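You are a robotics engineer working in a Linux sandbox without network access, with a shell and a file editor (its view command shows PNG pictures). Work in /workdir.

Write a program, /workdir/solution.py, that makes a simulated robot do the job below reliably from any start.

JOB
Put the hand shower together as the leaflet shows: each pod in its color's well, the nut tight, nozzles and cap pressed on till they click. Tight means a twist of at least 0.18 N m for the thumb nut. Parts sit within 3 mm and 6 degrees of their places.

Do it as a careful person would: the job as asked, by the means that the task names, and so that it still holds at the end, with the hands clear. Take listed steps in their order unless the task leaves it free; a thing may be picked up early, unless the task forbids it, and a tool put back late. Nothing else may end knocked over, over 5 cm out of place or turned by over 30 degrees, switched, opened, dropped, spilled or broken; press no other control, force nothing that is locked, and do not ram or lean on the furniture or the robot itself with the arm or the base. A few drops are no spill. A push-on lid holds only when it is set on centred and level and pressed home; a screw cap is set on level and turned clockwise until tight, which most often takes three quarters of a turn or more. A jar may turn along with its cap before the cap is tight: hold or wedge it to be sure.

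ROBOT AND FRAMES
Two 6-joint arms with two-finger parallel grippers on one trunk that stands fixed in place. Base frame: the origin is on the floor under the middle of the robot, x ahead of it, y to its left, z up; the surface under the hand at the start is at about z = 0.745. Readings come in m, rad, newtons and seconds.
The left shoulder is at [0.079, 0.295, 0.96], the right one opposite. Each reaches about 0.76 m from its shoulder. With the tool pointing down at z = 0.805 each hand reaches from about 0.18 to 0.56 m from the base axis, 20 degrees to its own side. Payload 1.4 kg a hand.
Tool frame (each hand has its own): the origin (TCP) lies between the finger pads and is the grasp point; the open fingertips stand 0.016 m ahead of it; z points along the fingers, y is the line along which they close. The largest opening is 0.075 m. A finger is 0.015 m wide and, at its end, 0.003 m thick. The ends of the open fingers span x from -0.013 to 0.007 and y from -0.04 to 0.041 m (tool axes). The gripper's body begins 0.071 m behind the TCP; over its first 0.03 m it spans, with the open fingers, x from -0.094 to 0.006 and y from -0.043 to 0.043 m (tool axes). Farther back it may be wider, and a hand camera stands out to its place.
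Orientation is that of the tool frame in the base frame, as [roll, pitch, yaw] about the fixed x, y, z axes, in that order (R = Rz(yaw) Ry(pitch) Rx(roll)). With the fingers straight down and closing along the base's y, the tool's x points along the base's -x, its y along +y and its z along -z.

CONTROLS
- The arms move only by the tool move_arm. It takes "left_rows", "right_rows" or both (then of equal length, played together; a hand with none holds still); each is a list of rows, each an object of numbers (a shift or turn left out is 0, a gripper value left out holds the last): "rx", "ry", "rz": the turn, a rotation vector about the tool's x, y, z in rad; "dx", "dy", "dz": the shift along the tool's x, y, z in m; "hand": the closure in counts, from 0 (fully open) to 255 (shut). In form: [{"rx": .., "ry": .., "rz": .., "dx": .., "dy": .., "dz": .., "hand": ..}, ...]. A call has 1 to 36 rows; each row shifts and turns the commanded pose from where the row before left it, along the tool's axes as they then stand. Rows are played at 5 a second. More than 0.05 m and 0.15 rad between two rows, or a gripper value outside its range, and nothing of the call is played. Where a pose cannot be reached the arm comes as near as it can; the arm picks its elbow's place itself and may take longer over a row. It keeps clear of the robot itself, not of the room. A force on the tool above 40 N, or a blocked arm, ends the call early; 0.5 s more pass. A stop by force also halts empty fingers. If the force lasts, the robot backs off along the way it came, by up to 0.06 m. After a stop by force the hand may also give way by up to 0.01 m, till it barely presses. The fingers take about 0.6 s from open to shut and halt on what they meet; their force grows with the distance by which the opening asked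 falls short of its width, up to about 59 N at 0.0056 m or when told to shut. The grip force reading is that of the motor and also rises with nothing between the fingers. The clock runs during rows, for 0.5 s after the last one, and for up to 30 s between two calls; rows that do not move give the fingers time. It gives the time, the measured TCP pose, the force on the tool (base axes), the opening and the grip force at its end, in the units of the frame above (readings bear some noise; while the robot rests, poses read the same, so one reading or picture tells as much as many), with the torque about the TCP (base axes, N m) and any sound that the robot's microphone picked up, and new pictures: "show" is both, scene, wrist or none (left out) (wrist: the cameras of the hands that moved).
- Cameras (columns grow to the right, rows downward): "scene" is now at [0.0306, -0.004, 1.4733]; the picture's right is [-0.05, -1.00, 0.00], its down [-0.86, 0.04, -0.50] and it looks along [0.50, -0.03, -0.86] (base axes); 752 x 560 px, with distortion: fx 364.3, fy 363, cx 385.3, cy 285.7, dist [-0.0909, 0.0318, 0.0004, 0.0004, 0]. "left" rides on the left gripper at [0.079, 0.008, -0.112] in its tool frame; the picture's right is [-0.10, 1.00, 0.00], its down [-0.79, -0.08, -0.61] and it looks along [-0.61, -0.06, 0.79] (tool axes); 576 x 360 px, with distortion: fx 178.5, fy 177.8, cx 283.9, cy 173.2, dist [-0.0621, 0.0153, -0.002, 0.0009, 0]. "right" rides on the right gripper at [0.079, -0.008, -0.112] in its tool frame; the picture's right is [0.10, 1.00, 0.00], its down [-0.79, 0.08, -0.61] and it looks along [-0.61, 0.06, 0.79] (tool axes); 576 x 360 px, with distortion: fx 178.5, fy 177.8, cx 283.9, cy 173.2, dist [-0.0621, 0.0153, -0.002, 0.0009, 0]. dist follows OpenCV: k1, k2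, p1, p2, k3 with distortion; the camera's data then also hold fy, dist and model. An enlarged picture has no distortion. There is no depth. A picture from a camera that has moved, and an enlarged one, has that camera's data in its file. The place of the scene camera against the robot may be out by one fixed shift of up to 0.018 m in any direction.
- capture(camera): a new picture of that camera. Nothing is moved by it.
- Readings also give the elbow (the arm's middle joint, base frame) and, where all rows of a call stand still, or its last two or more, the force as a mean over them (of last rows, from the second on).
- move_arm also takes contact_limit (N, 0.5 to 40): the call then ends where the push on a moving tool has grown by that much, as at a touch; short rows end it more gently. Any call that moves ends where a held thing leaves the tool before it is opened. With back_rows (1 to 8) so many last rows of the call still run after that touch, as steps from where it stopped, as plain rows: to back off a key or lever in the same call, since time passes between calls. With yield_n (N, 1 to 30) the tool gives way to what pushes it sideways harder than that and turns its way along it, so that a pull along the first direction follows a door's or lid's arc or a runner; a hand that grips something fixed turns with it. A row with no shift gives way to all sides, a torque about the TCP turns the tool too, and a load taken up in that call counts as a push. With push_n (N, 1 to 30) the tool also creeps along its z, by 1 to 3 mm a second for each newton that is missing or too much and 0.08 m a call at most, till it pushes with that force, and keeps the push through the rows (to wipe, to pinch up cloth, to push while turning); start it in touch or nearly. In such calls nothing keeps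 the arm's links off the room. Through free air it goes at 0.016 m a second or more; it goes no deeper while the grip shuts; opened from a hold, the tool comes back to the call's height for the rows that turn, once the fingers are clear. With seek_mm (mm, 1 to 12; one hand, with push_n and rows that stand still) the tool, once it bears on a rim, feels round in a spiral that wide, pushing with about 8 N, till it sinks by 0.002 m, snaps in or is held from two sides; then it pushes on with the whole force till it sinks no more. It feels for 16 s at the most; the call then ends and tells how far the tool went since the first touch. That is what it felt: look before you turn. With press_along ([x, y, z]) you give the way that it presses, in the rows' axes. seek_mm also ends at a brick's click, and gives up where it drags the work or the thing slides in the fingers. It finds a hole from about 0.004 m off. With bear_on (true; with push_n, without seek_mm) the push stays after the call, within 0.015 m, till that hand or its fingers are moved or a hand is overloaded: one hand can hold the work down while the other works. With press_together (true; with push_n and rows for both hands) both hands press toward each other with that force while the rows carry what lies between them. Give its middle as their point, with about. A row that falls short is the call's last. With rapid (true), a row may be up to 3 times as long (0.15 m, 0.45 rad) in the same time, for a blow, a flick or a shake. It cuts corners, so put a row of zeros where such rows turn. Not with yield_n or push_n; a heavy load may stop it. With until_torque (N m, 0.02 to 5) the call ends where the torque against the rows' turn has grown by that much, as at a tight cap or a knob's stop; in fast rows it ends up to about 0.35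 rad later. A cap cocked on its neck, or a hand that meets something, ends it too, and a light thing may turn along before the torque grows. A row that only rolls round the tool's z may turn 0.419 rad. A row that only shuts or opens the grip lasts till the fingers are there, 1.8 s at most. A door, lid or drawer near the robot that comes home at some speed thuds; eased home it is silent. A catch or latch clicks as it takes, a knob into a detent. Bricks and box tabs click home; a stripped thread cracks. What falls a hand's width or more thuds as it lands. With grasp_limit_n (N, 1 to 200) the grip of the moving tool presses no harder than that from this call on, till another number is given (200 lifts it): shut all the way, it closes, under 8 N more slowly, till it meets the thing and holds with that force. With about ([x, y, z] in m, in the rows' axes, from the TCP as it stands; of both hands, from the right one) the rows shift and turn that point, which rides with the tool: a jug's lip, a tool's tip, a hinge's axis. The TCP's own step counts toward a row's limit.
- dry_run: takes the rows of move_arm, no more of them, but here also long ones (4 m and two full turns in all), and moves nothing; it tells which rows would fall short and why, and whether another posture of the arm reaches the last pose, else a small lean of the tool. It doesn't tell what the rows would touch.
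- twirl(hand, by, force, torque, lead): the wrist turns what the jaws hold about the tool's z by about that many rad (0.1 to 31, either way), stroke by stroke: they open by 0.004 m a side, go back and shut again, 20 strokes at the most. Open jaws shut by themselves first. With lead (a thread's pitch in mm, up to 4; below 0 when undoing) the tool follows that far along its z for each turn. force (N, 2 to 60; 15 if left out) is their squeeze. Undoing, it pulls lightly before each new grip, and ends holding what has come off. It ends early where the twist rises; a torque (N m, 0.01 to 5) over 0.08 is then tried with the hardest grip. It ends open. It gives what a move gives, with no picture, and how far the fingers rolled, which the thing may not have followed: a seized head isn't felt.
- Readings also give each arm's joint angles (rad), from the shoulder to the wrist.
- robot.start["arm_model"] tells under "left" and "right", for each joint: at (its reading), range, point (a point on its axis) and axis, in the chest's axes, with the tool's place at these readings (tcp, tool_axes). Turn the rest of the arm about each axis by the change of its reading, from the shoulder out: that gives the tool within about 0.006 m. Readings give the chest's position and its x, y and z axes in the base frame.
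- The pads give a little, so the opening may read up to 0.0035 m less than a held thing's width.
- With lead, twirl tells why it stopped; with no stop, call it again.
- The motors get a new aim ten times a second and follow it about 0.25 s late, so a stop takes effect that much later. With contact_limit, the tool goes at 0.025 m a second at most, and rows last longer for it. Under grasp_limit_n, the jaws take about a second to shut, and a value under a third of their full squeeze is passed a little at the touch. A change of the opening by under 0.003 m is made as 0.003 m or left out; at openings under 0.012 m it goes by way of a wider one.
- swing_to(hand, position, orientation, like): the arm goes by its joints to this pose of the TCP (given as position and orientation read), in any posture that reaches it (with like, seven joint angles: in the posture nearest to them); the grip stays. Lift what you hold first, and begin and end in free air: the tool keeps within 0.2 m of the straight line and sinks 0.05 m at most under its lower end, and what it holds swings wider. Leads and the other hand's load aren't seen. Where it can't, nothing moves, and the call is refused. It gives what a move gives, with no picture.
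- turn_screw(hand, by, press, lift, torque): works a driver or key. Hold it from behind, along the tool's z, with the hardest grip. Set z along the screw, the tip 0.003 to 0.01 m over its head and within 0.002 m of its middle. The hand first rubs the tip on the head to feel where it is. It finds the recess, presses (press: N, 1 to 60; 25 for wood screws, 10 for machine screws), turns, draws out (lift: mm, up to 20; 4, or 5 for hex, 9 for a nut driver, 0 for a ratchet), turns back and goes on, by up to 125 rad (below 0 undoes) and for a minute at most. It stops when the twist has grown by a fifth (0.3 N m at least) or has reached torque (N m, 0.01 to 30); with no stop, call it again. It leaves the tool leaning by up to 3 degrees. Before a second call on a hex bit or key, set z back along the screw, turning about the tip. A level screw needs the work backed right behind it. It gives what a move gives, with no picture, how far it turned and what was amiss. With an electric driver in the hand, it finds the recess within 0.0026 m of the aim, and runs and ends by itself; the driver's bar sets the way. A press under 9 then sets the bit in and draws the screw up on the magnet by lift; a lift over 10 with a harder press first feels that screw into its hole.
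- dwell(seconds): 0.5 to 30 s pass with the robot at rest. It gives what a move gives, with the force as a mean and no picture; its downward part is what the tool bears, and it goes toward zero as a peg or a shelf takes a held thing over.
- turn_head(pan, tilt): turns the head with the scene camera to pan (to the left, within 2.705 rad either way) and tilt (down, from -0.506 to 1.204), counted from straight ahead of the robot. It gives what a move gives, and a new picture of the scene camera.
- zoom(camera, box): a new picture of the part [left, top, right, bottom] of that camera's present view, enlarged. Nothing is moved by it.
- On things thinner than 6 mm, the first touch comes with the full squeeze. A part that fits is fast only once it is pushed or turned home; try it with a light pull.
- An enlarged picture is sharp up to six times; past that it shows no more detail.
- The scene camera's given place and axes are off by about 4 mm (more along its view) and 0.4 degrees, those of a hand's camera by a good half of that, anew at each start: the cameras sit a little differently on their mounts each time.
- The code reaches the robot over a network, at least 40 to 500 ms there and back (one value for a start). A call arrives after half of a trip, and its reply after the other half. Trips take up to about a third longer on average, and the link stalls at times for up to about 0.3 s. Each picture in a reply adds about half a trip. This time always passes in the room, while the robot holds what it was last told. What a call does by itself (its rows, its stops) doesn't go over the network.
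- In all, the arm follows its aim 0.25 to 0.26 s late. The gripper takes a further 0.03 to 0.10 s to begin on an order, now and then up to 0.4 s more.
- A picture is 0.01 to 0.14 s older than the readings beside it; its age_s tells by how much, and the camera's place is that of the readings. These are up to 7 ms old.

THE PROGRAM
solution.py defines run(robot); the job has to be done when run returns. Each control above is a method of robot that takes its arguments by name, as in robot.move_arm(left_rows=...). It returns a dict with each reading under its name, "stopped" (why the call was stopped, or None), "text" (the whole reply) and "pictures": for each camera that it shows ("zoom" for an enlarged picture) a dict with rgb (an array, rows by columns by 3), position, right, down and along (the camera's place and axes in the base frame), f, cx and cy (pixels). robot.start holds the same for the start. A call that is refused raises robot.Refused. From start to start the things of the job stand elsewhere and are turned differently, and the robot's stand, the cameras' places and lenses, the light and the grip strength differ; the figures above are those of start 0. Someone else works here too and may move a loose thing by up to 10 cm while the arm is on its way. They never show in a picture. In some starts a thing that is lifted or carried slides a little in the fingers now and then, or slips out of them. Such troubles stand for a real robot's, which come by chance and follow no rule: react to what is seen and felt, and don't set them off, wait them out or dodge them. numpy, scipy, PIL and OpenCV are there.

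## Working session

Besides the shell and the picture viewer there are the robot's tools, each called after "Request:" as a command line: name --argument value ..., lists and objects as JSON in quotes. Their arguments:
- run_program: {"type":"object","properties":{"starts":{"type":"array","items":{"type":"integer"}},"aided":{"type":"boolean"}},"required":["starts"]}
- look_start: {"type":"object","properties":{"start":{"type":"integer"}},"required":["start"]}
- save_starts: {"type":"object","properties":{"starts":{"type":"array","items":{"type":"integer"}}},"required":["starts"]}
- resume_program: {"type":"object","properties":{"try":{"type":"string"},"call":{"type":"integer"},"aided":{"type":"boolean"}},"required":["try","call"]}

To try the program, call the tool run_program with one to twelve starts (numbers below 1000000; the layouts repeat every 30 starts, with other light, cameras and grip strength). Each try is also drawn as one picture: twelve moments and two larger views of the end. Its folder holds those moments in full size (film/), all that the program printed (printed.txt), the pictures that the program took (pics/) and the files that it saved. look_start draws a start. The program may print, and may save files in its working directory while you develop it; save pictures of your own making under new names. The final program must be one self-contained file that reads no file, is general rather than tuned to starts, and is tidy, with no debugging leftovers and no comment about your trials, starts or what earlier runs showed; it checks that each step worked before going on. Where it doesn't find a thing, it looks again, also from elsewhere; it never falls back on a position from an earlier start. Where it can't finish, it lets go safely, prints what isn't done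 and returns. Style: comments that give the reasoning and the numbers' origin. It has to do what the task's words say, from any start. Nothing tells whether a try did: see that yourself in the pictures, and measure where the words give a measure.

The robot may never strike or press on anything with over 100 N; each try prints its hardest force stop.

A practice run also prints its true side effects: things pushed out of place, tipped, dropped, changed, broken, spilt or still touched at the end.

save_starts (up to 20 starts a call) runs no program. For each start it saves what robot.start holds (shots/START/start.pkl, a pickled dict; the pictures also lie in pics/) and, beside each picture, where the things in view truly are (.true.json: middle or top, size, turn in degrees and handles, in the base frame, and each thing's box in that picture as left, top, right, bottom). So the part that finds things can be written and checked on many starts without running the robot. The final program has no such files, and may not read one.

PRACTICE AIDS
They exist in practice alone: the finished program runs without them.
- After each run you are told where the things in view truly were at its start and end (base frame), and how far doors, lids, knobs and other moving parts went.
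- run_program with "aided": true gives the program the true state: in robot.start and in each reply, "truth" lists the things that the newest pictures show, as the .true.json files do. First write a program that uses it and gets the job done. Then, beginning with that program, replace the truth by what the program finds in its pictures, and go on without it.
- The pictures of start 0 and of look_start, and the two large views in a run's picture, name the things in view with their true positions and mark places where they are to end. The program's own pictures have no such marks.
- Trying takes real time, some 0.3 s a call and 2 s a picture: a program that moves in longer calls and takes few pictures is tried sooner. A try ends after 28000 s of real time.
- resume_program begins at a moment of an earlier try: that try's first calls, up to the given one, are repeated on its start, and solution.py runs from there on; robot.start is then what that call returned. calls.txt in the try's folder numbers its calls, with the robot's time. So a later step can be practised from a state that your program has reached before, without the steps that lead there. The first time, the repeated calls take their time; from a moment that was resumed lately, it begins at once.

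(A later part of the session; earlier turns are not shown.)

```bash
cd /workdir && cat parts/80_job.py
```

```text
# ---------------------------------------------------------------- looking round and moving parts

class Handler:
    """Finds, takes and sets down parts; one hand works at a time while the other waits aside."""

    def __init__(self, robot):
        self.robot = robot
        self.hands = [Hand(robot, side) for side in ('left', 'right')]
        self.table = Table()
        self.planner = Planner(self.table, self.hands)
        self.out = list(self.hands)      # hands that are over the table
        self.todo = list(ORDER)
        self.seats = []
        self.well_colours = None

    def travel(self, hand, goal):
        self.park(but=hand)
        if not self.out:
            hand.anchor()
        self.out = [hand]
        hand.follow(self.planner.route(hand, goal))

    def park(self, but=None):
        """Take hands aside, out of each other's way and of the scene camera's view."""
        for hand in [hand for hand in self.out if hand is not but]:
            outward = np.sign(hand.hub[1])
            rest = frame((*hand.hub + (0.07, outward * 0.2), TABLE + 0.235),
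                         turn(UP * outward * 50 * DEG) @ DOWN)
            hand.follow(self.planner.route(hand, rest))
            self.out.remove(hand)

    def overview(self, camera, lens, **options):
        """The table from a camera's present place, from tiles that are enlarged three times."""
        area = np.linspace(Overview.NEAR_RIGHT, Overview.FAR_LEFT, 5).T
        marks = [(x, y, TABLE) for x, y in itertools.product(*area)]
        pixels = lens.project(apply(inverse(lens.pose), marks)).clip(0, lens.size)
        size = lens.size / 3
        corners = [np.linspace(low, high - step, int(np.ceil((high - low) / step - 1e-6)))
                   for low, high, step in zip(pixels.min(0), pixels.max(0), size)]
        boxes = [np.r_[corner, corner + size].tolist() for corner in itertools.product(*corners)]
        return Overview([self.robot.zoom(camera=camera, box=box)['pictures']['zoom'] for box in boxes],
                        **options)

    def survey(self):
        """Look the table over for all parts; the body and the one that is next have to be found."""
        table, most = self.table, 0
        self.park()
        for pan in (0.0, 0.35, -0.35):
            view = self.overview('scene', Lens(self.robot.turn_head(pan=pan, tilt=0.95)['pictures']['scene']))
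            found = view.find(self.todo, assembled(self.seats), table.vacant)
            bodies = [part for part in found if part.kind is SHOWER]
            if bodies and len(found) > most:
                most, table.body = len(found), bodies[0]
                table.loose = [part for part in found if part is not table.body]
                table.bare, (table.inland, table.others) = view.bare, view.ground(found)
                if not self.seats:
                    self.well_colours = view.well_colours(table.body)
            if most > len(self.todo):
                return
        if not most:
            raise Trouble('the body is not to be seen')
        if any(part.kind is self.todo[0] for part in table.loose):
            return
        # The hands' cameras see behind the things that hide a part from the head.
        for hand, aside in itertools.product(self.hands, (0.06, 0.3)):
            self.travel(hand, frame((0.36, np.sign(hand.hub[1]) * aside, TABLE + 0.2), DOWN))
            lens = Lens(self.robot.capture(camera=hand.side)['pictures'][hand.side])
            view = self.overview(hand.side, lens, correction=hand.true @ hand.mount @ inverse(lens.pose),
                                 bare=table.bare)
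            for part in view.find(self.todo, table.body.shape, table.vacant):
                if part.kind is self.todo[0] and norm(part.xy - table.body.xy) > 0.06:
                    part.doubt = 12 * MM
                    return table.loose.append(part)
        raise Trouble(f'the {self.todo[0].name} is not to be seen')

    def sight(self, hand, part, doubt, any_way_up=False):
        """Measure a part on the table with a hand's camera; gives the picture."""
        part.doubt = max(part.doubt, doubt)
        margin = 3 * np.sqrt(part.doubt ** 2 + hand.doubt[0, 0]) + 8 * MM
        picture = hand.look(around(part.pose, part.kind, margin))
        news = any_way_up and part.kind.rests and hand.recognise(picture, part)
        if not hand.measure(picture, part):
            self.table.vacant.append(part.xy)
            raise Trouble(f'the {part.kind.name} is not where it was')
        if news:
            raise Tipped(f'the {part.kind.name} lies {part.tilt} degrees from upright')
        return picture

    def check_hold(self, hand, picture=None):
        """Measure how the held part sits in the fingers; it must not have swivelled much."""
        kind, before = hand.held.kind, hand.grip
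        if not hand.spans(kind):
            raise Trouble(f'the {kind.name} is not in the fingers')
        scenery = self.table.body if picture else None
        found = picture and hand.feel(picture, 0.7 * MM, scenery)
        found = found or hand.feel(hand.look(around(hand.carried, kind, 9 * MM)), 2.5 * MM, scenery)
        if not found or lean(inverse(before) @ hand.grip) > 8 * DEG:
            raise Trouble(f'the {kind.name} has shifted in the fingers')

    def approach(self, hand, part, pose):
        """Bring the open fingers above a pose at a part, and measure the part."""
        self.travel(hand, backed(pose, self.planner.approach(part.kind)))
        if not hand.calibrated:
            hand.calibrate()
        hand.open(part.kind.width * MM + 2 * self.planner.GAPE)
        self.sight(hand, part, 5 * MM, any_way_up=True)

    def take(self, hand, part, way):
        kind, planner = part.kind, self.planner
        planner.tried.append(planner.grasp(part, *way))
        self.approach(hand, part, planner.tried[-1])
        goal, misses = planner.grasp(part, *way), []
        for back in (planner.approach(kind) - 8 * MM, *[12 * MM] * 5):
            hand.descend(backed(goal, back), goal, misses)
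            self.sight(hand, part, 2.5 * MM)
            goal = planner.grasp(part, *way)
            miss = inverse(hand.true) @ goal
            across, along = miss[:2, 3], miss[2, 3]
            if norm(across) < 6 * MM and abs(along) < 2 * MM and lean(miss) < 1.5 * DEG:
                if norm(across) > 1.5 * MM:
                    hand.inch(hand.true[:2, :2] @ across, Hand.TIP)
                # The pads overlap a nozzle's band by only 7 mm.
                if abs(goal[2, 3] - hand.true[2, 3]) < 2 * MM:
                    break
        hand.shut()
        hand.held, hand.grip = part, inverse(hand.true) @ part.pose
        hand.grip[1, 3] = -way[2] * kind.offset * MM
        hand.lift(45 * MM)
        self.check_hold(hand)

    def over(self, hand, target):
        """Carry the held part to above a target; gives the yaw that it is to have there."""
        for spare in (1, 0.1):
            cost, yaw = self.planner.setting(hand, hand.held, hand.grip, target, spare)
            if np.isfinite(cost):
                self.travel(hand, target.tool(hand.held, hand.grip, yaw, target.over))
                return yaw
        raise Trouble(f'the {hand.held.kind.name} cannot be set down as it is held')

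    def let_go(self, hand):
        hand.relax()
        hand.open(hand.width + 2 * self.planner.RELEASE + 2 * MM)
        hand.held = None

    def put(self, hand, target):
        """Set the held part down on the table."""
        part = hand.held
        yaw = self.over(hand, target)
        hand.feel(hand.look(around(hand.carried, part.kind, 9 * MM)), 1.5 * MM)
        hand.move(target.tool(part, hand.grip, yaw, 8 * MM), step=10 * MM, settle=False)
        hand.move(target.tool(part, hand.grip, yaw, -5 * MM), step=3 * MM, settle=False, rest=1)
        if hand.carried[2, 3] - TABLE - part.kind.resting(target.tilt * DEG)[2, 3] > 8 * MM and hand.force[2] > 8:
            raise Trouble(f'something is under the {part.kind.name}')
        part.xy, part.tilt = apply(hand.carried, part.kind.waist)[:2], target.tilt
        part.yaw = bearing(hand.carried[:2, 2 if part.tilt % 180 else 0])
        self.let_go(hand)
        hand.lift(self.planner.approach(part.kind))
        self.sight(hand, part, 4 * MM, any_way_up=True)

    def free_spots(self, part, hands, keep_off=(), tilt=0):
        """Targets on free table where one of these hands, upright, can take a part; best first."""
        table = self.table
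        spots = np.mgrid[0.2:0.56:0.015, -0.5:0.5:0.015].reshape(2, -1).T
        tubes = np.vstack([table.tubes(without=(part,)), *keep_off])
        gap = np.linalg.norm(spots[:, None] - tubes[:, :2], axis=2) - tubes[:, 3]
        gap = (gap - 25 * MM * (tubes[:, 4] > TABLE + 0.05)).min(1)
        gap = np.minimum(gap, table.margin(spots) + 10 * MM) - part.kind.radius * MM
        away = np.min([np.abs(np.linalg.norm(spots - hand.hub, axis=1) - 0.36) for hand in hands], axis=0)
        cost = (np.maximum(0, 0.045 - gap) * 10 + np.maximum(0, away - 0.07) * 5
                + np.linalg.norm(spots - part.xy, axis=1))
        cost[gap < 18 * MM] = np.inf
        for _ in range(12):
            if np.isfinite(cost.min()):
                spot = spots[cost.argmin()]
                yaws = self.planner.handy(part.kind, spot, tilt)
                if len(yaws):
                    yield Target(spot, yaws, tilt)
                cost[np.linalg.norm(spots - spot, axis=1) < 0.04] = np.inf

    def shift(self, part, targets):
        """Move a part to the first of these targets that a hand can take it to; tells if one could."""
        for spare, target in ((spare, target) for target in targets for spare in (1, 0.3)):
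            choice = self.planner.transfer(part, target, spare=spare)
            if choice:
                self.take(choice[0], part, choice[1])
                self.put(choice[0], target)
                return True
        return False

    def drag(self, part):
        """Draw a part that no grip reaches nearer, with the shut fingers hooked over it."""
        planner, length = self.planner, 75 * MM
        for hand in sorted(self.hands, key=lambda hand: norm(part.xy - hand.hub)):
            way = planner.dragging(hand, part, length)
            if way:
                break
        else:
            raise Trouble(f'there is no way to move the {part.kind.name}')
        self.approach(hand, part, planner.hook(part, *way))
        hand.open(0)
        misses = []
        for _ in range(6):
            hover = shifted(planner.hook(part, *way), np.r_[-hand.drift(Hand.TIP), 1] * 12 * MM)
            hand.descend(backed(hover, 10 * MM), hover, misses)
            self.sight(hand, part, 2.5 * MM)
            miss = planner.hook(part, *way)[:3, 3] - hand.true[:3, 3]
            if norm(miss[:2] + miss[2] * hand.drift(Hand.TIP)) < 2.5 * MM:
                break
        for _ in range(3):
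            # At this reach the shoulder sticks so hard that one dip may fall short.
            gap = hand.true[2, 3] - planner.hook(part, *way)[2, 3]
            if gap > 2 * MM:
                hand.dip(gap + 1 * MM, Hand.TIP)
        pull = np.r_[-length * ray(way[0]), 0]
        hand.move(shifted(hand.true, pull), step=5 * MM, settle=False, push=1.5)
        part.xy = part.xy + pull[:2]
        hand.relax()
        hand.lift(35 * MM)
        self.sight(hand, part, 8 * MM, any_way_up=True)

    def ferry(self, part, hands, keep_off=()):
        """Bring a part to stand upright on a free spot within easy reach of one of these hands."""
        for _ in range(5):
            # A hand tips a part by a quarter turn at most; failing that, it lays it more handily.
            tilts = [tilt for tilt in (0, *part.kind.rests) if 0 <= part.tilt - tilt < 95]
            if not any(self.shift(part, self.free_spots(part, hands, keep_off, tilt)) for tilt in tilts):
                self.drag(part)
            elif not part.tilt:
                return
        raise Trouble(f'the {part.kind.name} cannot be gripped')

    def withdraw(self):
        """After trouble: get the hands clear, and put back what one of them still holds."""
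        for hand in self.out:
            part = hand.held
            if not part or hand.width < 4 * MM:
                self.let_go(hand)
            low = apply(hand.true, hand.skin(hand.width))[:, 2].min() - TABLE
            if low < 0.1:
                # Higher than the finished shower, whatever the hand was in or beside.
                hand.lift(0.105 - low)
            if hand.held:
                yaws = np.array([part.yaw]) if part.kind is SHOWER else ROUND
                spots = [part.xy] + [target.xy for target in self.free_spots(part, [hand])]
                for tilt, spot in itertools.product((0, *part.kind.rests), spots):
                    target = Target(spot, yaws, tilt)
                    if np.isfinite(self.planner.setting(hand, part, hand.grip, target, 0.1)[0]):
                        return self.put(hand, target)
                raise Trouble(f'there is no place for the {part.kind.name}')
```

```bash
cd /workdir && cat parts/90_steps.py
```

```text
# ---------------------------------------------------------------- the leaflet's steps

class Job(Handler):
    SWEEP = 105 * DEG    # the wrist rolls this far either way; its limit is 118 degrees
    THREAD = 6.1         # mm that the nut is screwed down, at 1 mm a turn
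    TIGHT = 0.29         # N m: the 0.18 asked for, and three times the reading's noise on top

    def __init__(self, robot):
        super().__init__(robot)
        self.turned = 0.0        # by how much (rad) the nut has been turned
        self.twists = [0.0]      # with which it has resisted, step by step
        self.tight = False

    def work(self):
        self.persist(self.survey)
        self.persist(self.register)
        self.persist(self.place_body)
        while self.todo:
            self.persist(self.assemble)
            if self.seats[-1].kind is THUMB:
                self.persist(self.tighten)
        self.park()

    def persist(self, step):
        """Do a step; after trouble clear the hands, look again and try anew."""
        lost = False
        for _ in range(10):
            try:
                if lost:
                    self.withdraw()
                    self.survey()
                    lost = False
                return step()
            except Tipped as news:
                print(f'Seen: {news}.')
            except (Trouble, self.robot.Refused) as trouble:
                lost = True
                print(f'Trouble: {trouble}.')
                for hand in self.out:
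                    hand.mistrust(5 * MM, 3 * MM, 1 * DEG)
        raise Hopeless

    def register(self):
        """Find the scene camera's error on the body, which cannot be mistaken for a neighbour."""
        body, seen_at = self.table.body, self.table.body.xy
        for hand in self.hands:
            hand.forget()
        ways = [(cost, hand, way) for hand in self.hands for cost, *way in self.planner.grasps(hand, body)]
        if not ways:
            raise Trouble('the body is out of reach')
        _, first, way = min(ways, key=lambda option: option[0])
        self.approach(first, body, self.planner.grasp(body, *way))
        # If someone has moved the body meanwhile, that shift would pass for the camera's error.
        self.survey()
        if norm(self.table.body.xy - seen_at) > 4 * MM:
            raise Trouble('the body has been moved')
        for hand in set(self.hands) - {first}:
            hand.error[:2], hand.doubt[:2, :2] = first.error[:2], np.eye(2) * (7 * MM) ** 2

    # -- step 1: the body goes where upright hands can work on it

    def work_places(self):
        """Places for the body, best first, each with the parts that are in the way there."""
        table, body = self.table, self.table.body
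        loose = np.array([(*part.xy, part.kind.radius * MM) for part in table.loose])
        found = []
        for x, y, twist in np.mgrid[0.28:0.52:0.01, -0.15:0.151:0.015, -24:25:8].reshape(3, -1).T:
            there = Part(SHOWER, (x, y), body.yaw + twist * DEG)
            # An upright hand reaches 0.48 m from its arm's hub.
            near, far = sorted(norm(there.xy - hand.hub) for hand in self.hands)
            spine = there.xy + np.outer(np.arange(0, 0.21, 0.02), ray(there.yaw))
            radius = np.where(np.arange(len(spine)) == 0, 62 * MM, 13 * MM)
            if near > 0.445 or (table.margin(spine) < radius).any():
                continue
            other_gaps, gaps = ((np.linalg.norm(spine[:, None] - things[:, :2], axis=2)
                                 - radius[:, None] - things[:, 2]).min(0)
                                for things in (table.others[:, [0, 1, 3]], loose))
            if other_gaps.min(initial=1) < 0.04:
                continue
            cost = (40 * max(0, near - 0.42) + 25 * max(0, far - 0.44) + 40 * max(0, far - 0.48)
                    + np.where(gaps < 0.016, 1.2, 20 * np.maximum(0, 0.03 - gaps)).sum()
                    + abs(twist) / 100 + 0.5 * norm(there.xy - body.xy))
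            found.append((cost, there, [part for part, gap in zip(table.loose, gaps) if gap < 0.016]))
        return [place[1:] for place in sorted(found, key=lambda place: place[0])]

    def place_body(self):
        body = self.table.body
        for there, in_the_way in self.work_places()[:40]:
            target = Target(there.xy, np.array([there.yaw]), over=55 * MM)
            if norm(there.xy - body.xy) < 15 * MM and not in_the_way:
                return
            for part in in_the_way:
                self.ferry(part, self.hands, [there.tubes()])
            if self.shift(body, [target]):
                return
        raise Trouble('there is no place for the body')

    # -- steps 2 to 9: a part goes into its seat

    def free_seats(self, kind):
        places = [np.zeros(2)]
        if kind in PODS:
            places = [WELLS[self.well_colours.index(kind)]]
        if kind is SPRAY:
            twist = next(seat.twist for seat in self.seats if seat.kind is FRONT)
            places = [hole for hole in HOLES @ turn(UP * twist)[:2, :2].T
                      if all(norm(hole - seat.xy) > 10 for seat in self.seats if seat.kind is SPRAY)]
        return [Seat(kind, place, kind.seat) for place in places]

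    def target(self, seat):
        body = self.table.body
        yaws = body.yaw + np.arange(4) * np.pi / 2 if seat.kind is FRONT else ROUND
        top = body.shape.tubes[:, 5].max() * MM
        return Target(seat.pose(body)[:2, 3], yaws, height=seat.height * MM, over=top + 14 * MM)

    def fetch(self, kind):
        """Take a part in such a way that it can be fitted; gives the hand and the seat."""
        parts = sorted((part for part in self.table.loose if part.kind is kind),
                       key=lambda part: norm(part.xy - self.table.body.xy))
        if not parts:
            raise Trouble(f'the {kind.name} has not been seen')
        seats = self.free_seats(kind)
        fitter = min(self.hands, key=lambda hand: min(norm(self.target(seat).xy - hand.hub) for seat in seats))
        for _ in range(3):
            for seat in seats:
                choice = self.planner.transfer(parts[0], self.target(seat), self.planner.STEEPEST)
                if choice and not parts[0].tilt:
                    self.take(choice[0], parts[0], choice[1])
                    return choice[0], seat
            self.ferry(parts[0], [fitter])
        raise Trouble(f'no hand can take the {kind.name} to the body')

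    def peek(self, hand, seat):
        """The face plate hides the body from the camera, so it is held aside for the look."""
        def above(aside=0):
            pose = seat.pose(self.table.body, self.target(seat).over)
            return shifted(pose, aside) @ inverse(hand.grip)

        away = bearing(-hand.true[:2, 0])
        asides = [55 * MM * np.r_[ray(away + angle * DEG), 0]
                  for angle in (0, 45, -45, 90, -90, 135, -135)]
        aside = asides[np.argmax(hand.can_reach([above(1.2 * aside) for aside in asides]))]
        # The hand arrives in the direction in which it will return, so that the backlash stays put.
        hand.move(above(), above(1.2 * aside), above(aside), step=12 * MM)
        self.sight(hand, self.table.body, 5 * MM)
        hand.move(above(), step=12 * MM)

    def gauge(self, hand, seat):
        """See the held part and the body in one picture: the way to its seat, and its height."""
        body, kind = self.table.body, seat.kind
        picture = hand.look(np.vstack([around(hand.carried, kind, 5 * MM),
                                       around(seat.pose(body), kind, 12 * MM)]))
        self.check_hold(hand, picture)
        if kind is not FRONT and not hand.measure(picture, body):
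            self.sight(hand, body, 6 * MM)
        return seat.pose(body)[:2, 3] - hand.carried[:2, 3], hand.carried[2, 3] - TABLE

    def align(self, hand, seat, level):
        """Hold the part just above `level`, so that a dip takes it into its seat; gives its height."""
        foot = hand.grip[:3, 3]

        def hover(rise=0.0):
            # A move ends within 2 mm of its height as a rule, but now and then 7 mm lower.
            there = seat.pose(self.table.body, level + 8 * MM + rise)
            return shifted(there, (*-8 * MM * hand.drift(foot), 0)) @ inverse(hand.grip)

        misses, shortfalls, far_off = [], [], True
        hand.descend(hover(8 * MM), hover(), misses)
        for attempts_left in range(6, -1, -1):
            miss, height = self.gauge(hand, seat)
            miss -= (height - level) * hand.drift(foot)
            if not far_off:
                shortfalls.append(miss)
            askew = turn_vector(hover()[:3, :3] @ hand.true[:3, :3].T)
            askew[2] *= bool(seat.kind.symmetry)
            far_off = norm(miss) > 5 * MM or not 0 < height - level < 13 * MM or norm(askew) > 2 * DEG
            if not attempts_left or not far_off and norm(miss) < 0.9 * MM:
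                return height
            if far_off:
                hand.descend(hover(12 * MM), hover(), misses)
            else:
                hand.inch(miss + aim_off(shortfalls), foot)

    def lower(self, hand, seat, height):
        hand.move(seat.pose(self.table.body, height) @ inverse(hand.grip), step=3 * MM, settle=False, rest=2)

    def works_in(self, hand, seat, level):
        """Stir the part until it has sunk below `level`; tells whether it has."""
        for effort in range(4):
            miss, height = self.gauge(hand, seat)
            if height < level or effort == 3 or norm(miss) > 6 * MM:
                return height < level
            if effort:
                hand.press(1 + 2 * effort)
            # The face plate's square hole has to meet the post's corners, too.
            wiggle = (5 + 2 * effort) * DEG if seat.kind is FRONT else 0
            hand.stir(miss, hand.grip[:3, 3], (8 + 4 * effort) * MM, wiggle)

    def slides_home(self, hand, seat):
        """Lead a loosely fitting part past its narrow places and down; tells whether it went."""
        first, *later = ((seat.height + entry) * MM for entry in seat.kind.entries)
        hand.dip(self.align(hand, seat, first) - first + 6 * MM, hand.grip[:3, 3])
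        # Only the readings tell the face plate's height, and under load they are up to 3 mm low.
        sunk = 4 * MM if seat.kind is FRONT else 1.2 * MM
        if not self.works_in(hand, seat, first - sunk):
            return False
        for level in later:
            self.lower(hand, seat, level - 8 * MM)
            if not self.works_in(hand, seat, level - sunk):
                return False
        if seat.kind is THUMB:
            seat.height += self.THREAD
        self.lower(hand, seat, (seat.height - 4) * MM)
        return self.works_in(hand, seat, (seat.height + 3) * MM)

    def clicks_home(self, hand, seat):
        """Set a nozzle or the cap on and press until it clicks; tells whether it did."""
        level = (seat.height + seat.kind.entries[0]) * MM
        hand.clicked = False
        hand.dip(self.align(hand, seat, level) - level + 5 * MM, hand.grip[:3, 3])
        miss, _ = self.gauge(hand, seat)
        for radius in (6 * MM, 10 * MM):
            if norm(miss) > 1.5 * MM:
                hand.stir(miss, hand.grip[:3, 3], radius)
                miss, _ = self.gauge(hand, seat)
        # They click at 10 to 14 N; the wrist buckles above 25 N.
        for force in (8, 14, 19, 23):
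            if norm(miss) < 2.2 * MM and not hand.clicked:
                hand.press(force)
        if not hand.clicked:
            # A click between two calls can go unheard, and then lifting would take the shower along.
            miss, height = self.gauge(hand, seat)
            return hand.clicked or norm(miss) < 1.5 * MM and height < (seat.height + 1.3) * MM
        return True

    def rise_of(self, hand, seat):
        """Look at a part that has been let go: how far it is above its seat (inf if it is not there)."""
        body = self.table.body
        rest = assembled(other for other in self.seats if other is not seat)
        body.shape = rest + seat.kind.shape.moved(*seat.xy, seat.height, seat.twist)
        try:
            offset = hand.inspect(self.sight(hand, body, 3 * MM), body, seat, rest)
            if offset is not None and seat.kind.symmetry:
                seat.twist += offset[1]
        finally:
            body.shape = assembled(self.seats)
        return np.inf if offset is None else offset[0]

    def assemble(self):
        kind, body = self.todo[0], self.table.body
        hand, seat = self.fetch(kind)
        part = hand.held
        seat.twist = self.over(hand, self.target(seat)) - body.yaw
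        self.check_hold(hand)
        for _ in range(3):
            seat.height = kind.seat
            if kind is FRONT:
                self.peek(hand, seat)
            else:
                self.sight(hand, body, 5 * MM)
            if self.clicks_home(hand, seat) if kind.clicks else self.slides_home(hand, seat):
                self.let_go(hand)
                gripped_at = hand.true
                hand.lift(30 * MM)
                rise = self.rise_of(hand, seat)
                if rise < 2.5 * MM or kind.clicks:
                    self.seats.append(seat)
                    self.todo.pop(0)
                    self.table.loose.remove(part)
                    body.shape = assembled(self.seats)
                    return
                hand.move(gripped_at)
                hand.shut()
                hand.held = part
                self.check_hold(hand)
            hand.lift((kind.seat + kind.entries[0] + 12) * MM + TABLE - hand.carried[2, 3])
        raise Trouble(f'the {kind.name} does not go home')

    # -- step 7: the nut is turned home

    def tighten(self):
        """Screw the nut down stroke by stroke, regripping it, until the twist is enough."""
        body, nut = self.table.body, self.seats[-1]
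        hand = min(self.hands, key=lambda hand: norm(body.xy - hand.hub))
        outward = bearing(body.xy - hand.hub)

        def tool(axis, roll, tip):
            axes = turn(UP * (outward + roll)) @ DOWN
            return frame(np.r_[axis, TABLE + tip] - axes @ Hand.TIP, axes)

        def arc(axis, end, tips, step):
            """A path from the present roll to `end`, in rows of `step` (rad)."""
            start = wrap(bearing(-hand.true[:2, 0]) - outward)
            rows = np.linspace((start, tips[0]), (end, tips[1]), int(abs(end - start) / step) + 2)
            return hand.reach(hand.asked([tool(axis, *row) for row in rows[1:]]))

        self.travel(hand, tool(body.xy, self.SWEEP, (nut.height + 30) * MM))
        if not hand.calibrated:
            hand.calibrate()
        hand.open((THUMB.width + 18) * MM)
        self.sight(hand, body, 5 * MM)
        twists, free = self.twists, (self.THREAD - 0.75) * 2 * np.pi
        idle = []        # what the wrist's own friction adds to the twist
        for _ in range(20):
            # The fingertips stay well above the face plate's hub, which is as wide as the nut.
            tip = (nut.height + 5) * MM
            hand.follow(np.vstack([
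                arc(body.xy, self.SWEEP, (tip + 4 * MM, tip + 12 * MM), 0.14),
                hand.reach(hand.asked([tool(body.xy, self.SWEEP, tip + up * MM) for up in (8, 4, 1, 0)]))]))
            rise = self.rise_of(hand, nut)
            if np.isinf(rise):
                raise Trouble('the thumb nut is not to be seen on its rod')
            nut.height += rise / MM / 2
            hand.shut()
            if not hand.spans(THUMB):
                raise Trouble('the thumb nut is not in the fingers')
            # The pads have centred the hand on the nut; across them the picture tells where it is.
            *axis, tip = apply(hand.true, Hand.TIP) - UP * TABLE
            axis += hand.true[:2, 0] * (hand.true[:2, 0] @ (body.xy - axis))
            roll, strained = self.SWEEP, 0.0
            while roll > -self.SWEEP and strained < 50 * DEG and twists[-1] < self.TIGHT:
                # The twist rises over some 35 degrees, and then the body would turn along.
                rising = max(twists[-2:]) > 0.08
                step = 6 * DEG if rising else max(25 * DEG, free - self.turned)
                strained += step * rising
                end, fast = max(roll - step, -self.SWEEP), step > 25 * DEG
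                try:
                    # Pushing down holds the body on the table.
                    hand.follow(arc(axis, end, (tip, tip), 0.13 if fast else 0.07), settle=False, rest=1,
                                push=7 + 10 * strained, **{'until_torque': 0.22} if fast else {})
                    twists.append(hand.twist - np.median(idle or [0.05]))
                except Stopped:
                    end = wrap(bearing(-hand.true[:2, 0]) - outward)
                    twists.append(0.1)
                if fast and twists[-1] < 0.08:
                    idle.append(hand.twist)
                self.turned += roll - end
                nut.height = max(THUMB.seat, nut.height - (roll - end) / (2 * np.pi))
                roll = end
                say('  roll %.0f twist %.2f h %.1f turned %.2f' % (roll / DEG, twists[-1], nut.height, self.turned / 2 / np.pi), handstate(hand))  # DEV
            hand.relax()
            hand.open((THUMB.width + 18) * MM)
            if twists[-1] >= (self.TIGHT if strained < 50 * DEG else 0.22):
                hand.lift(25 * MM)
                nut.height = THUMB.seat
                # A nut that has jammed on its way down twists as hard as a tight one.
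                self.tight = self.rise_of(hand, nut) < 2.5 * MM or self.turned > free
                break
        if not self.tight:
            raise Trouble('the thumb nut does not get tight')


def run(robot):
    job = Job(robot)
    try:
        job.work()
        print('The hand shower is assembled.')
    except Hopeless:
        with contextlib.suppress(Trouble, Tipped, robot.Refused):
            job.withdraw()
        with contextlib.suppress(Trouble, robot.Refused):
            job.park()
        left = [kind.name for kind in job.todo] + ['tightening the nut'] * (not job.tight)
        print('Not done:', ', '.join(left) or 'taking the hands aside')
```

```bash
cd /workdir && cat parts/40_arm.py parts/50_hand.py
```

```text
# ---------------------------------------------------------------- the arms

class Chain:
    """Kinematics of one arm, for many poses at once."""
    JOINTS = [0, 1, 3, 4, 5, 6]   # the third of the seven readings is no joint

    def __init__(self, start, side):
        model = start['arm_model'][side]
        chest = frame(start['chest position'], np.transpose(start['chest axes']))
        self.at, self.limits, point, axis = (np.array(model[key], float)[self.JOINTS]
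                                             for key in ('at', 'range', 'point', 'axis'))
        # The elbow is straight at 0.24 rad; near there a millimetre swings the joints wildly.
        self.limits[2, 0] = 0.45
        self.point = apply(chest, point)
        self.axis = axis @ chest[:3, :3].T / np.linalg.norm(axis, axis=1, keepdims=True)
        axes = Rotation.from_matrix(np.transpose(model['tool_axes'])).as_matrix()
        self.tool = chest @ frame(model['tcp'], axes)
        self.hub = self.point[0, :2]

    def forward(self, q):
        """Tool poses (n x 4 x 4) and Jacobians (n x 6 x 6) for joint angles (n x 6)."""
        q = np.atleast_2d(q)
        steps = np.tile(np.eye(4), (len(q), 6, 1, 1))
        turns = turn(((q - self.at)[..., None] * self.axis).reshape(-1, 3)).reshape(-1, 6, 3, 3)
        steps[..., :3, :3] = turns
        steps[..., :3, 3] = self.point - np.einsum('njab,jb->nja', turns, self.point)
        for joint in range(1, 6):
            steps[:, joint] = steps[:, joint - 1] @ steps[:, joint]
        axes = np.einsum('njab,jb->nja', steps[..., :3, :3], self.axis)
        points = np.einsum('njab,jb->nja', steps[..., :3, :3], self.point) + steps[..., :3, 3]
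        poses = steps[:, 5] @ self.tool
        moves = np.cross(axes, poses[:, None, :3, 3] - points)
        return poses, np.concatenate([moves, axes], 2).transpose(0, 2, 1)

    def solve(self, poses):
        """Joint angles for poses, and the room (rad) to a limit; below 0, how far each falls short."""
        poses = np.reshape(poses, (-1, 4, 4))
        # Begin from the start's posture, elbow up and hand down, swung round toward the pose.
        q = np.tile(self.at, (len(poses), 1))
        out = poses[:, :2, 3] - self.hub
        swing = np.arctan2(out[:, 1], out[:, 0]) - bearing(self.point[3, :2] - self.hub)
        q[:, 0] += wrap(swing) * self.axis[0, 2]
        q[:, 5] = 0
        for steps_left in range(25, -1, -1):
            now, jacobians = self.forward(q)
            miss = np.c_[poses[:, :3, 3] - now[:, :3, 3],
                         turn_vector(poses[:, :3, :3] @ now[:, :3, :3].transpose(0, 2, 1))]
            if np.abs(miss).max() < 1e-6 or not steps_left:
                break
            across = jacobians.transpose(0, 2, 1)
            step = np.linalg.solve(across @ jacobians + 1e-5 * np.eye(6), across @ miss[..., None])
            step = step[..., 0] / np.maximum(1, np.abs(step).max(1) / 0.5)
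            q = np.clip(q + step, *self.limits.T)
        room = np.minimum(q - self.limits[:, 0], self.limits[:, 1] - q).min(1)
        short = np.abs(miss).max(1)
        return q, np.where(short < 1e-4, room, -short)


class Arm:
    """Moves one arm exactly, in spite of its soft joints and their friction.

    A joint rests until its aim is more than its `play` ahead of it, and then trails by that much.
    So every path is sent with each joint's play added in the direction in which it has to turn.
    """
    # Aim minus reading (rad) while a joint turns forward and backward; medians of many moves.
    PLAY = np.array([(5, 22, 8, 13, 11, 12), (-3, -28, -16, -10, -11, -11)]) * 1e-3
    STIFFNESS = np.array([80, 80, 80, 10, 10, 10.0])     # N m / rad; measured by pressing
    SLUGGISH = np.array([0, 0, 0, 0.45, 0.45, 0.45])     # rows by which the soft joints trail the rest

    def __init__(self, robot, side):
        self.robot, self.side = robot, side
        self.chain = Chain(robot.start, side)
        self.clicked = False
        self.read(robot.start)
        self.aim = self.q.copy()

    def listen(self, reply):
        self.clicked |= any(word in str(reply.get('heard')) for word in ('snap', 'click'))
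        return reply

    def read(self, reply):
        self.reply = self.listen(reply)
        self.width = reply[self.side + '_width']
        self.force = np.array(reply[self.side + '_force'])
        self.twist = reply[self.side + '_wrist_torque'][2]
        self.pose = frame(reply[self.side + '_position'],
                          Rotation.from_euler('xyz', reply[self.side + '_orientation']).as_matrix())
        # The pose reads finer than the joint angles do, so it corrects them.
        q = np.array(reply[self.side + '_joint angles'])[Chain.JOINTS]
        (model,), (self.jacobian,) = self.chain.forward(q)
        miss = np.r_[self.pose[:3, 3] - model[:3, 3],
                     turn_vector(self.pose[:3, :3] @ model[:3, :3].T) / 2]
        self.q = q + np.linalg.lstsq(self.jacobian, miss, rcond=1e-3)[0]

    def rates(self, point):
        """How a point that rides with the tool (tool frame) moves with each joint."""
        lever = self.pose[:3, :3] @ point
        return self.jacobian[:3] + np.cross(self.jacobian[3:].T, lever).T

    def send(self, aims, rest=0, hand=None, **options):
        """Play joint aims as rows, one each, and then `rest` rows that stand still."""
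        # The robot keeps its aims 0.02 rad or so inside the joints' ranges.
        aims = np.clip(aims, *self.chain.limits.T + ((0.03,), (-0.03,)))
        poses = self.chain.forward(np.vstack([self.aim, aims]))[0]
        rows = []
        for before, after in zip(poses, poses[1:]):
            step = inverse(before) @ after
            shift, spin = step[:3, 3], turn_vector(step[:3, :3])
            pieces = int(max(norm(shift) / 0.049, norm(spin) / 0.148)) + 1
            for piece in range(pieces):
                along = turn(-spin * piece / pieces) @ shift / pieces
                rows.append(dict(zip(('dx', 'dy', 'dz', 'rx', 'ry', 'rz'),
                                     map(float, (*along, *spin / pieces)))))
        rows += [{} for _ in range(rest)]
        if hand is not None:
            rows[0]['hand'] = hand
        self.aim = aims[-1]
        for first in range(0, len(rows), 36):
            self.read(self.robot.move_arm(**{self.side + '_rows': rows[first:first + 36]}, **options))
            stopped = self.reply['stopped']
            if 'out of reach' in self.reply['text']:
                stopped = stopped or f'the {self.side} arm fell short'
            if stopped:
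                self.anchor()
                raise Stopped(stopped)

    def anchor(self):
        """A stop of either arm changes the robot's aims; a swing on the spot makes one known again."""
        self.aim = self.q
        with contextlib.suppress(self.robot.Refused):
            self.read(self.robot.swing_to(
                hand=self.side, position=self.pose[:3, 3].tolist(), like=self.reply[self.side + '_joint angles'],
                orientation=Rotation.from_matrix(self.pose[:3, :3]).as_euler('xyz').tolist()))

    def leads(self, path):
        """The aims that make the joints follow a path."""
        aims, at, lead = [], self.q, np.clip(self.aim - self.q, *self.PLAY[::-1])
        for q in path:
            turning = np.abs(q - at) > 1e-3
            lead = np.where(turning, np.where(q > at, *self.PLAY), lead)
            at = np.where(turning, q, at)
            aims.append(at + lead)
        speed = np.gradient([self.q, *path, path[-1]], axis=0)[1:-1]
        speed[-1] = 0
        return aims + speed * self.SLUGGISH

    def follow(self, path, settle=True, push=0.0, **options):
        """Follow a path of joint angles, pushing down with `push` (N) if something bears the hand.

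        Settling aims at the middle of each joint's play in the end, so that none creeps on.
        """
        aims = self.leads(path) - push * self.chain.forward(path)[1][:, 2] / self.STIFFNESS
        tail = [aims[-1], aims[-1], path[-1] + self.PLAY.mean(0)] if settle else []
        self.send([*aims, *tail], **options)

    def between(self, start, end, pace=1.0):
        """A path straight through the joints' space that starts and ends softly.

        At pace 1 its fastest row is as long as a row may be.
        """
        first, last = self.chain.forward([start, end])[0]
        length = max(norm(last[:3, 3] - first[:3, 3]) / 0.045,
                     norm(turn_vector(last[:3, :3] @ first[:3, :3].T)) / 0.14)
        count = int(np.pi / 2 * length / pace) + 1
        share = (1 - np.cos(np.arange(1, count + 1) * np.pi / count)) / 2
        return start + share[:, None] * (end - start)

    def reach(self, poses):
        q, room = self.chain.solve(poses)
        if room.min() < -4 * MM:
            raise Trouble(f'the {self.side} arm cannot reach that far')
        return q

    def straight(self, goals, step):
        """A path along straight lines from pose to pose, in rows of about `step`."""
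        poses = []
        for start, end in zip([self.pose, *goals], goals):
            shift = end[:3, 3] - start[:3, 3]
            spin = turn_vector(end[:3, :3] @ start[:3, :3].T)
            count = int(max(norm(shift) / step, norm(spin) / 0.1)) + 1
            poses += [nudged(start, np.r_[shift, spin] * row / count) for row in range(1, count + 1)]
        return self.reach(poses)

    def relax(self):
        """Aim at where the joints are, so that the hand pushes on nothing."""
        self.send([self.q + self.PLAY.mean(0)])


# ---------------------------------------------------------------- a hand and its camera

def backed(poses, rise):
    """Tool poses drawn back along the fingers until they are `rise` higher."""
    along = poses[..., :3, 2]
    return shifted(poses, along * rise / along[..., 2:])


def aim_off(misses):
    """What to add to a command, given by how much each earlier try of it fell short."""
    return np.clip(sum(miss / (count + 1.5) for count, miss in enumerate(misses)), -4 * MM, 4 * MM)


class Hand(Arm):
    """An arm with its gripper and camera.

    The tool truly lies some millimetres and degrees from where it is read, and the scene camera,
    which gives the parts' places, has errors of its own. All of that is kept as the hand's error,
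    and is estimated from how standing things look to the hand's camera.
    """
    TIP = np.array([1, 0, 15.5]) * MM    # between the fingertips, in the tool frame
    PADS = frame((1 * MM, 0, 10 * MM))   # where the pads bear on a part
    WIDEST = 75 * MM
    FOUND, SURE = 0.3, 0.42              # shares of a shape's edges that make a fit credible

    def __init__(self, robot, side):
        super().__init__(robot, side)
        self.lens = Lens(robot.start['pictures'][side])
        self.mount = self.given_mount = inverse(self.pose) @ self.lens.pose
        self.calibrated = False
        self.looked_from, self.looked_under = self.q, self.force
        self.held = None
        self.grip = np.eye(4)            # pose of the held part in the tool frame
        self.forget()

    def forget(self):
        self.error = np.zeros(6)         # shift; turn about the arm's cross and long axes and about z
        self.doubt = np.diag([12 * MM, 12 * MM, 5 * MM, 3 * DEG, 3 * DEG, 3 * DEG]) ** 2

    def truly(self, pose, error):
        out = ray(bearing(pose[:2, 3] - self.chain.hub))
        spin = np.r_[error[3] * np.array([-out[1], out[0]]) + error[4] * out, error[5]]
        # The turn arises in the wrist, 0.2 m up the tool; the shift is that of an upright tool.
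        return nudged(pose, np.r_[error[:3] + np.cross(spin, 0.2 * (pose[:3, 2] + UP)), spin])

    @property
    def hub(self):
        return self.chain.hub + self.error[:2]

    @property
    def true(self):
        return self.truly(self.pose, self.error)

    def asked(self, poses):
        """What the readings have to say for the tool to be truly at these poses."""
        poses = np.reshape(poses, (-1, 4, 4))
        rough = [self.truly(pose, -self.error) for pose in poses]
        return np.array([pose @ inverse(self.truly(pose, self.error)) for pose in rough]) @ poses

    @property
    def carried(self):
        """Pose of the held part."""
        return self.true @ self.grip

    def skin(self, opening):
        """Points over the hand and what it holds, in the tool frame."""
        points = Fingers(opening).skin(self.mount)
        return np.vstack([points, apply(self.grip, self.held.shape.skin())]) if self.held else points

    # -- moving

    def move(self, *goals, step=8 * MM, **options):
        """Go to true poses, one after the other, along straight lines."""
        self.follow(self.straight(self.asked(goals), step), **options)

    def can_reach(self, poses):
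        return self.chain.solve(self.asked(poses))[1] > 0.03

    def raised(self, pose, rise):
        """A true pose lifted, and drawn in as far as the shorter reach up there demands."""
        inward = np.r_[ray(bearing(self.hub - pose[:2, 3])), 0]
        poses = [shifted(pose, UP * rise + inward * pull) for pull in np.arange(0, 0.2, 0.01)]
        return poses[np.argmax(self.can_reach(poses))]

    def lift(self, rise):
        self.move(self.raised(self.true, rise), step=12 * MM)

    def descend(self, above, goal, misses):
        """Come down to a pose, aiming off by the `misses` of earlier tries, and add this one's.

        A short correction would drown in the joints' friction, so each try comes from `above`.
        """
        self.move(above, shifted(goal, aim_off(misses)), step=7 * MM)
        misses.append(goal[:3, 3] - self.true[:3, 3])

    def wrist_turn(self, shift, point, roll=0.0):
        """The turn of the wrist's joints that shifts a point of the tool along the table."""
        rates = self.rates(point)[:2]
        return np.r_[0, 0, 0, np.linalg.solve(rates[:, 3:5], shift - roll * rates[:, 5]), roll]

    def inch(self, shift, point):
        """Shift a point that rides with the tool along the table, to about half a millimetre.

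        The big joints stick and then jump by millimetres, so they keep their aims and the two
        wrist joints do it alone. A dying shake leaves those in the middle of their play.
        """
        middle = np.r_[self.aim[:3], (self.q + self.wrist_turn(shift, point) + self.PLAY.mean(0))[3:]]
        shake = np.linspace(32e-3, 7e-3, 11) * (-1) ** np.arange(11)
        self.send([*middle + np.outer(shake, (0, 0, 0, 1, 1, 0)), middle], rest=1)

    def drift(self, point):
        """How far a point of the tool moves along the table for each unit that a dip lowers it."""
        rate = self.rates(point)[:, 1]
        return rate[:2] / -rate[2]

    def dip(self, depth, point):
        """Lower a point by the shoulder alone: however it sticks, the point keeps to a known line."""
        aim = self.aim.copy()
        aim[1] = max(aim[1], self.q[1] + self.PLAY[0, 1]) + depth / -self.rates(point)[2, 1]
        self.send(np.linspace(self.aim, aim, 6)[1:], rest=2)

    def stir(self, shift, point, radius, wiggle=0.0):
        """Work a part that rests on a rim toward its hole, which seems to be `shift` away.

        The wrist's aim spirals round that place. Friction lets the part trail the aim as on a
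        leash, so it is first drawn to the middle and then swept round it. Meanwhile it is rolled
        to and fro by `wiggle`.
        """
        middle = self.aim + self.wrist_turn(shift, point)
        self.send([middle + self.wrist_turn(radius * (0.5 + row / 40) * ray(row * np.pi / 4), point,
                                            wiggle * np.sin(row * np.pi / 5))
                   for row in range(21)] + [middle], rest=1)

    def press(self, force):
        """Push straight down with `force` (N): each joint is aimed beyond where it is by its load."""
        bend = self.jacobian[2] * -force / self.STIFFNESS
        half = np.ptp(self.PLAY, axis=0) / 2
        aim = self.q + bend + self.PLAY.mean(0) + half * np.tanh(bend / half)
        self.send(np.linspace(self.aim, aim, 4)[1:], rest=2)

    def open(self, opening):
        counts = int(np.clip(round(255 * (1 - opening / self.WIDEST)), 0, 255))
        self.send([self.aim], hand=counts, grasp_limit_n=200)

    def shut(self):
        # Enough to press a nozzle home by friction, which takes 14 N.
        self.send([self.aim], hand=255, grasp_limit_n=40)

    def spans(self, kind):
        """Whether the opening is that of a kind of part; the pads give by up to 3.5 mm."""
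        return abs(self.width / MM - kind.width) < 5

    # -- seeing

    def mistrust(self, aside, up, angle):
        self.doubt = self.doubt + np.diag([aside, aside, up, angle, angle, angle]) ** 2

    def look(self, points):
        """An enlarged picture round some points (base frame)."""
        # The errors change with posture and load, and a little with every move (the gears' backlash).
        moved = min(1.0, norm((self.q - self.looked_from)[1:5]))
        load = abs(self.force[2] - self.looked_under[2])
        self.mistrust((0.2 + 5 * moved) * MM, (0.3 + 3.5 * moved + 0.4 * load) * MM,
                      (0.05 + 0.7 * moved + 0.04 * load) * DEG)
        self.looked_from, self.looked_under = self.q, self.force
        box = self.lens.box(apply(inverse(self.true @ self.mount), points))
        picture = Picture(self.listen(self.robot.zoom(camera=self.side, box=box))['pictures']['zoom'])
        self.pose = picture.pose @ inverse(self.given_mount)
        return picture

    def calibrate(self):
        """Find how the camera sits on its mount from how it sees the open fingers."""
        self.open(self.WIDEST)
        outline = Fingers(self.width).outline()
        picture = self.look(apply(self.true, outline.lines.reshape(-1, 3) * MM * (1, 1.1, 1)))
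        match = picture.fit(outline, lambda x: inverse(nudged(self.mount, x)),
                            np.diag([2.5 * MM] * 3 + [0.25 * DEG] * 3) ** 2)
        if match.quality > self.FOUND:
            self.mount, self.calibrated = nudged(self.mount, match.x), True

    def screens(self, picture, with_held, scenery=None):
        """What the fingers and the held part hide: as a test for edge points and as a mask.

        The test also takes in the `scenery`, a part on the table.
        """
        solids = [(Fingers(self.width), np.eye(4))]
        if with_held and self.held:
            solids.append((self.held.shape, self.grip))

        def hidden(pose, points):
            covered = np.zeros(len(points), bool)
            for solid, place in solids:
                from_camera = inverse(place) @ self.mount
                covered |= solid.hides(from_camera[:3, 3], apply(from_camera @ pose, points))
            return covered

        columns, rows = np.meshgrid(*(np.arange(1.5, size, 4) for size in picture.size))
        rays = (np.c_[columns.ravel(), rows.ravel()] - picture.centre) / picture.focal
        mask = hidden(np.eye(4), 0.5 * np.c_[rays, np.ones(len(rays))]).reshape(rows.shape)
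        mask = cv2.dilate(mask.astype(np.float32), np.ones((3, 3)))
        if scenery:
            solids.append((scenery.shape, inverse(self.true) @ scenery.pose))
        return hidden, cv2.resize(mask, tuple(picture.size))

    def match(self, picture, part, screens):
        """Fit a part on the table; the unknowns are its place and yaw, and this hand's errors."""
        cov = np.zeros((9, 9))
        cov[:3, :3] = np.diag([part.doubt, part.doubt, (6 if part.tilt else 3) * DEG]) ** 2
        cov[3:, 3:] = self.doubt

        def pose_of(x):
            return inverse(self.truly(self.pose, self.error + x[3:]) @ self.mount) @ part.corrected(x)

        # Work on the body can turn it by several degrees, which the coarse search does not cover.
        hops = np.outer((-10, -5, 5, 10), np.eye(9)[2]) * DEG if part.kind.symmetry else ()
        return picture.fit(part.shape, pose_of, cov, *screens, hops=hops)

    def measure(self, picture, part):
        """Correct a part's place and this hand's errors from a picture; tells if it was found."""
        match = self.match(picture, part, self.screens(picture, with_held=True))
        if match.quality < self.FOUND:
            return False
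        part.xy, part.yaw, part.doubt = part.xy + match.x[:2], part.yaw + match.x[2], 1.5 * MM
        self.error, self.doubt = self.error + match.x[3:], match.cov[3:, 3:]
        return True

    def recognise(self, picture, part):
        """Find which way up a small part lies; tells whether that is news."""
        kind, screens = part.kind, self.screens(picture, with_held=False)
        match, stance = self.match(picture, part, screens), part
        if match.quality < 0.7:
            rival, other = max(((self.match(picture, other, screens), other) for other in part.stances()),
                               key=lambda found: found[0].quality)
            if rival.quality > max(self.SURE, match.quality + 0.1):
                match, stance = rival, other
        tilt, yaw = stance.tilt, stance.yaw
        eye = inverse(match.pose)[:3, 3]
        end, height = ('top', kind.shape.rim()[1]) if eye[2] > 0 else ('foot', 0)
        if kind.pattern and match.quality > self.SURE and abs(eye[2] - height * MM) > 0.25 * norm(eye):
            # Three quarters or more on a patterned end; a third at the most on a plain one.
            if (picture.busyness(match.pose, height) > 0.55) != (end == kind.pattern):
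                tilt, yaw = 180 - tilt, yaw + np.pi
        news = tilt != part.tilt or tilt % 180 and abs(wrap(yaw - part.yaw)) > 20 * DEG
        part.tilt, part.yaw = tilt, yaw if tilt % 180 else part.yaw
        return bool(news)

    def feel(self, picture, doubt, scenery=None):
        """Fit the held part: corrects how it sits in the fingers. Tells if it was found."""
        screens = self.screens(picture, with_held=False, scenery=scenery)

        def search(doubt, swivel=0.0):
            # The pads centre the part and square it; it can slide and swivel between them.
            def grip(x):
                return nudged(self.PADS, x + (0, 0, 0, 0, swivel, 0)) @ inverse(self.PADS) @ self.grip

            cov = np.diag([doubt, 0.3 * doubt, doubt, 3 * doubt, 20 * doubt, 10 * doubt]) ** 2
            match = picture.fit(self.held.shape, lambda x: inverse(self.mount) @ grip(x), cov, *screens)
            return match.quality, grip(match.x)

        quality, grip = search(doubt)
        if quality < self.SURE:
            wide = max((search(4 * MM, swivel * DEG) for swivel in range(-60, 61, 12)),
                       key=lambda found: found[0])
            if wide[0] > max(self.SURE, quality + 0.1):
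                quality, grip = wide
        if quality > self.FOUND:
            self.grip = grip
        return quality > self.FOUND

    def inspect(self, picture, body, seat, rest):
        """Fit a part in its seat among the `rest`: its rise and turn there, or None if it is not seen."""
        to_camera = inverse(self.true @ self.mount)
        screens = self.screens(picture, with_held=False, scenery=Part(SHOWER, body.xy, body.yaw, shape=rest))
        match = picture.fit(seat.kind.shape,
                            lambda x: to_camera @ nudged(seat.pose(body), np.r_[x[:3], 0, 0, x[3]]),
                            np.diag([0.4 * MM, 0.4 * MM, 3 * MM, 3 * DEG]) ** 2, *screens)
        return match.x[2:] if match.quality > self.FOUND else None
```

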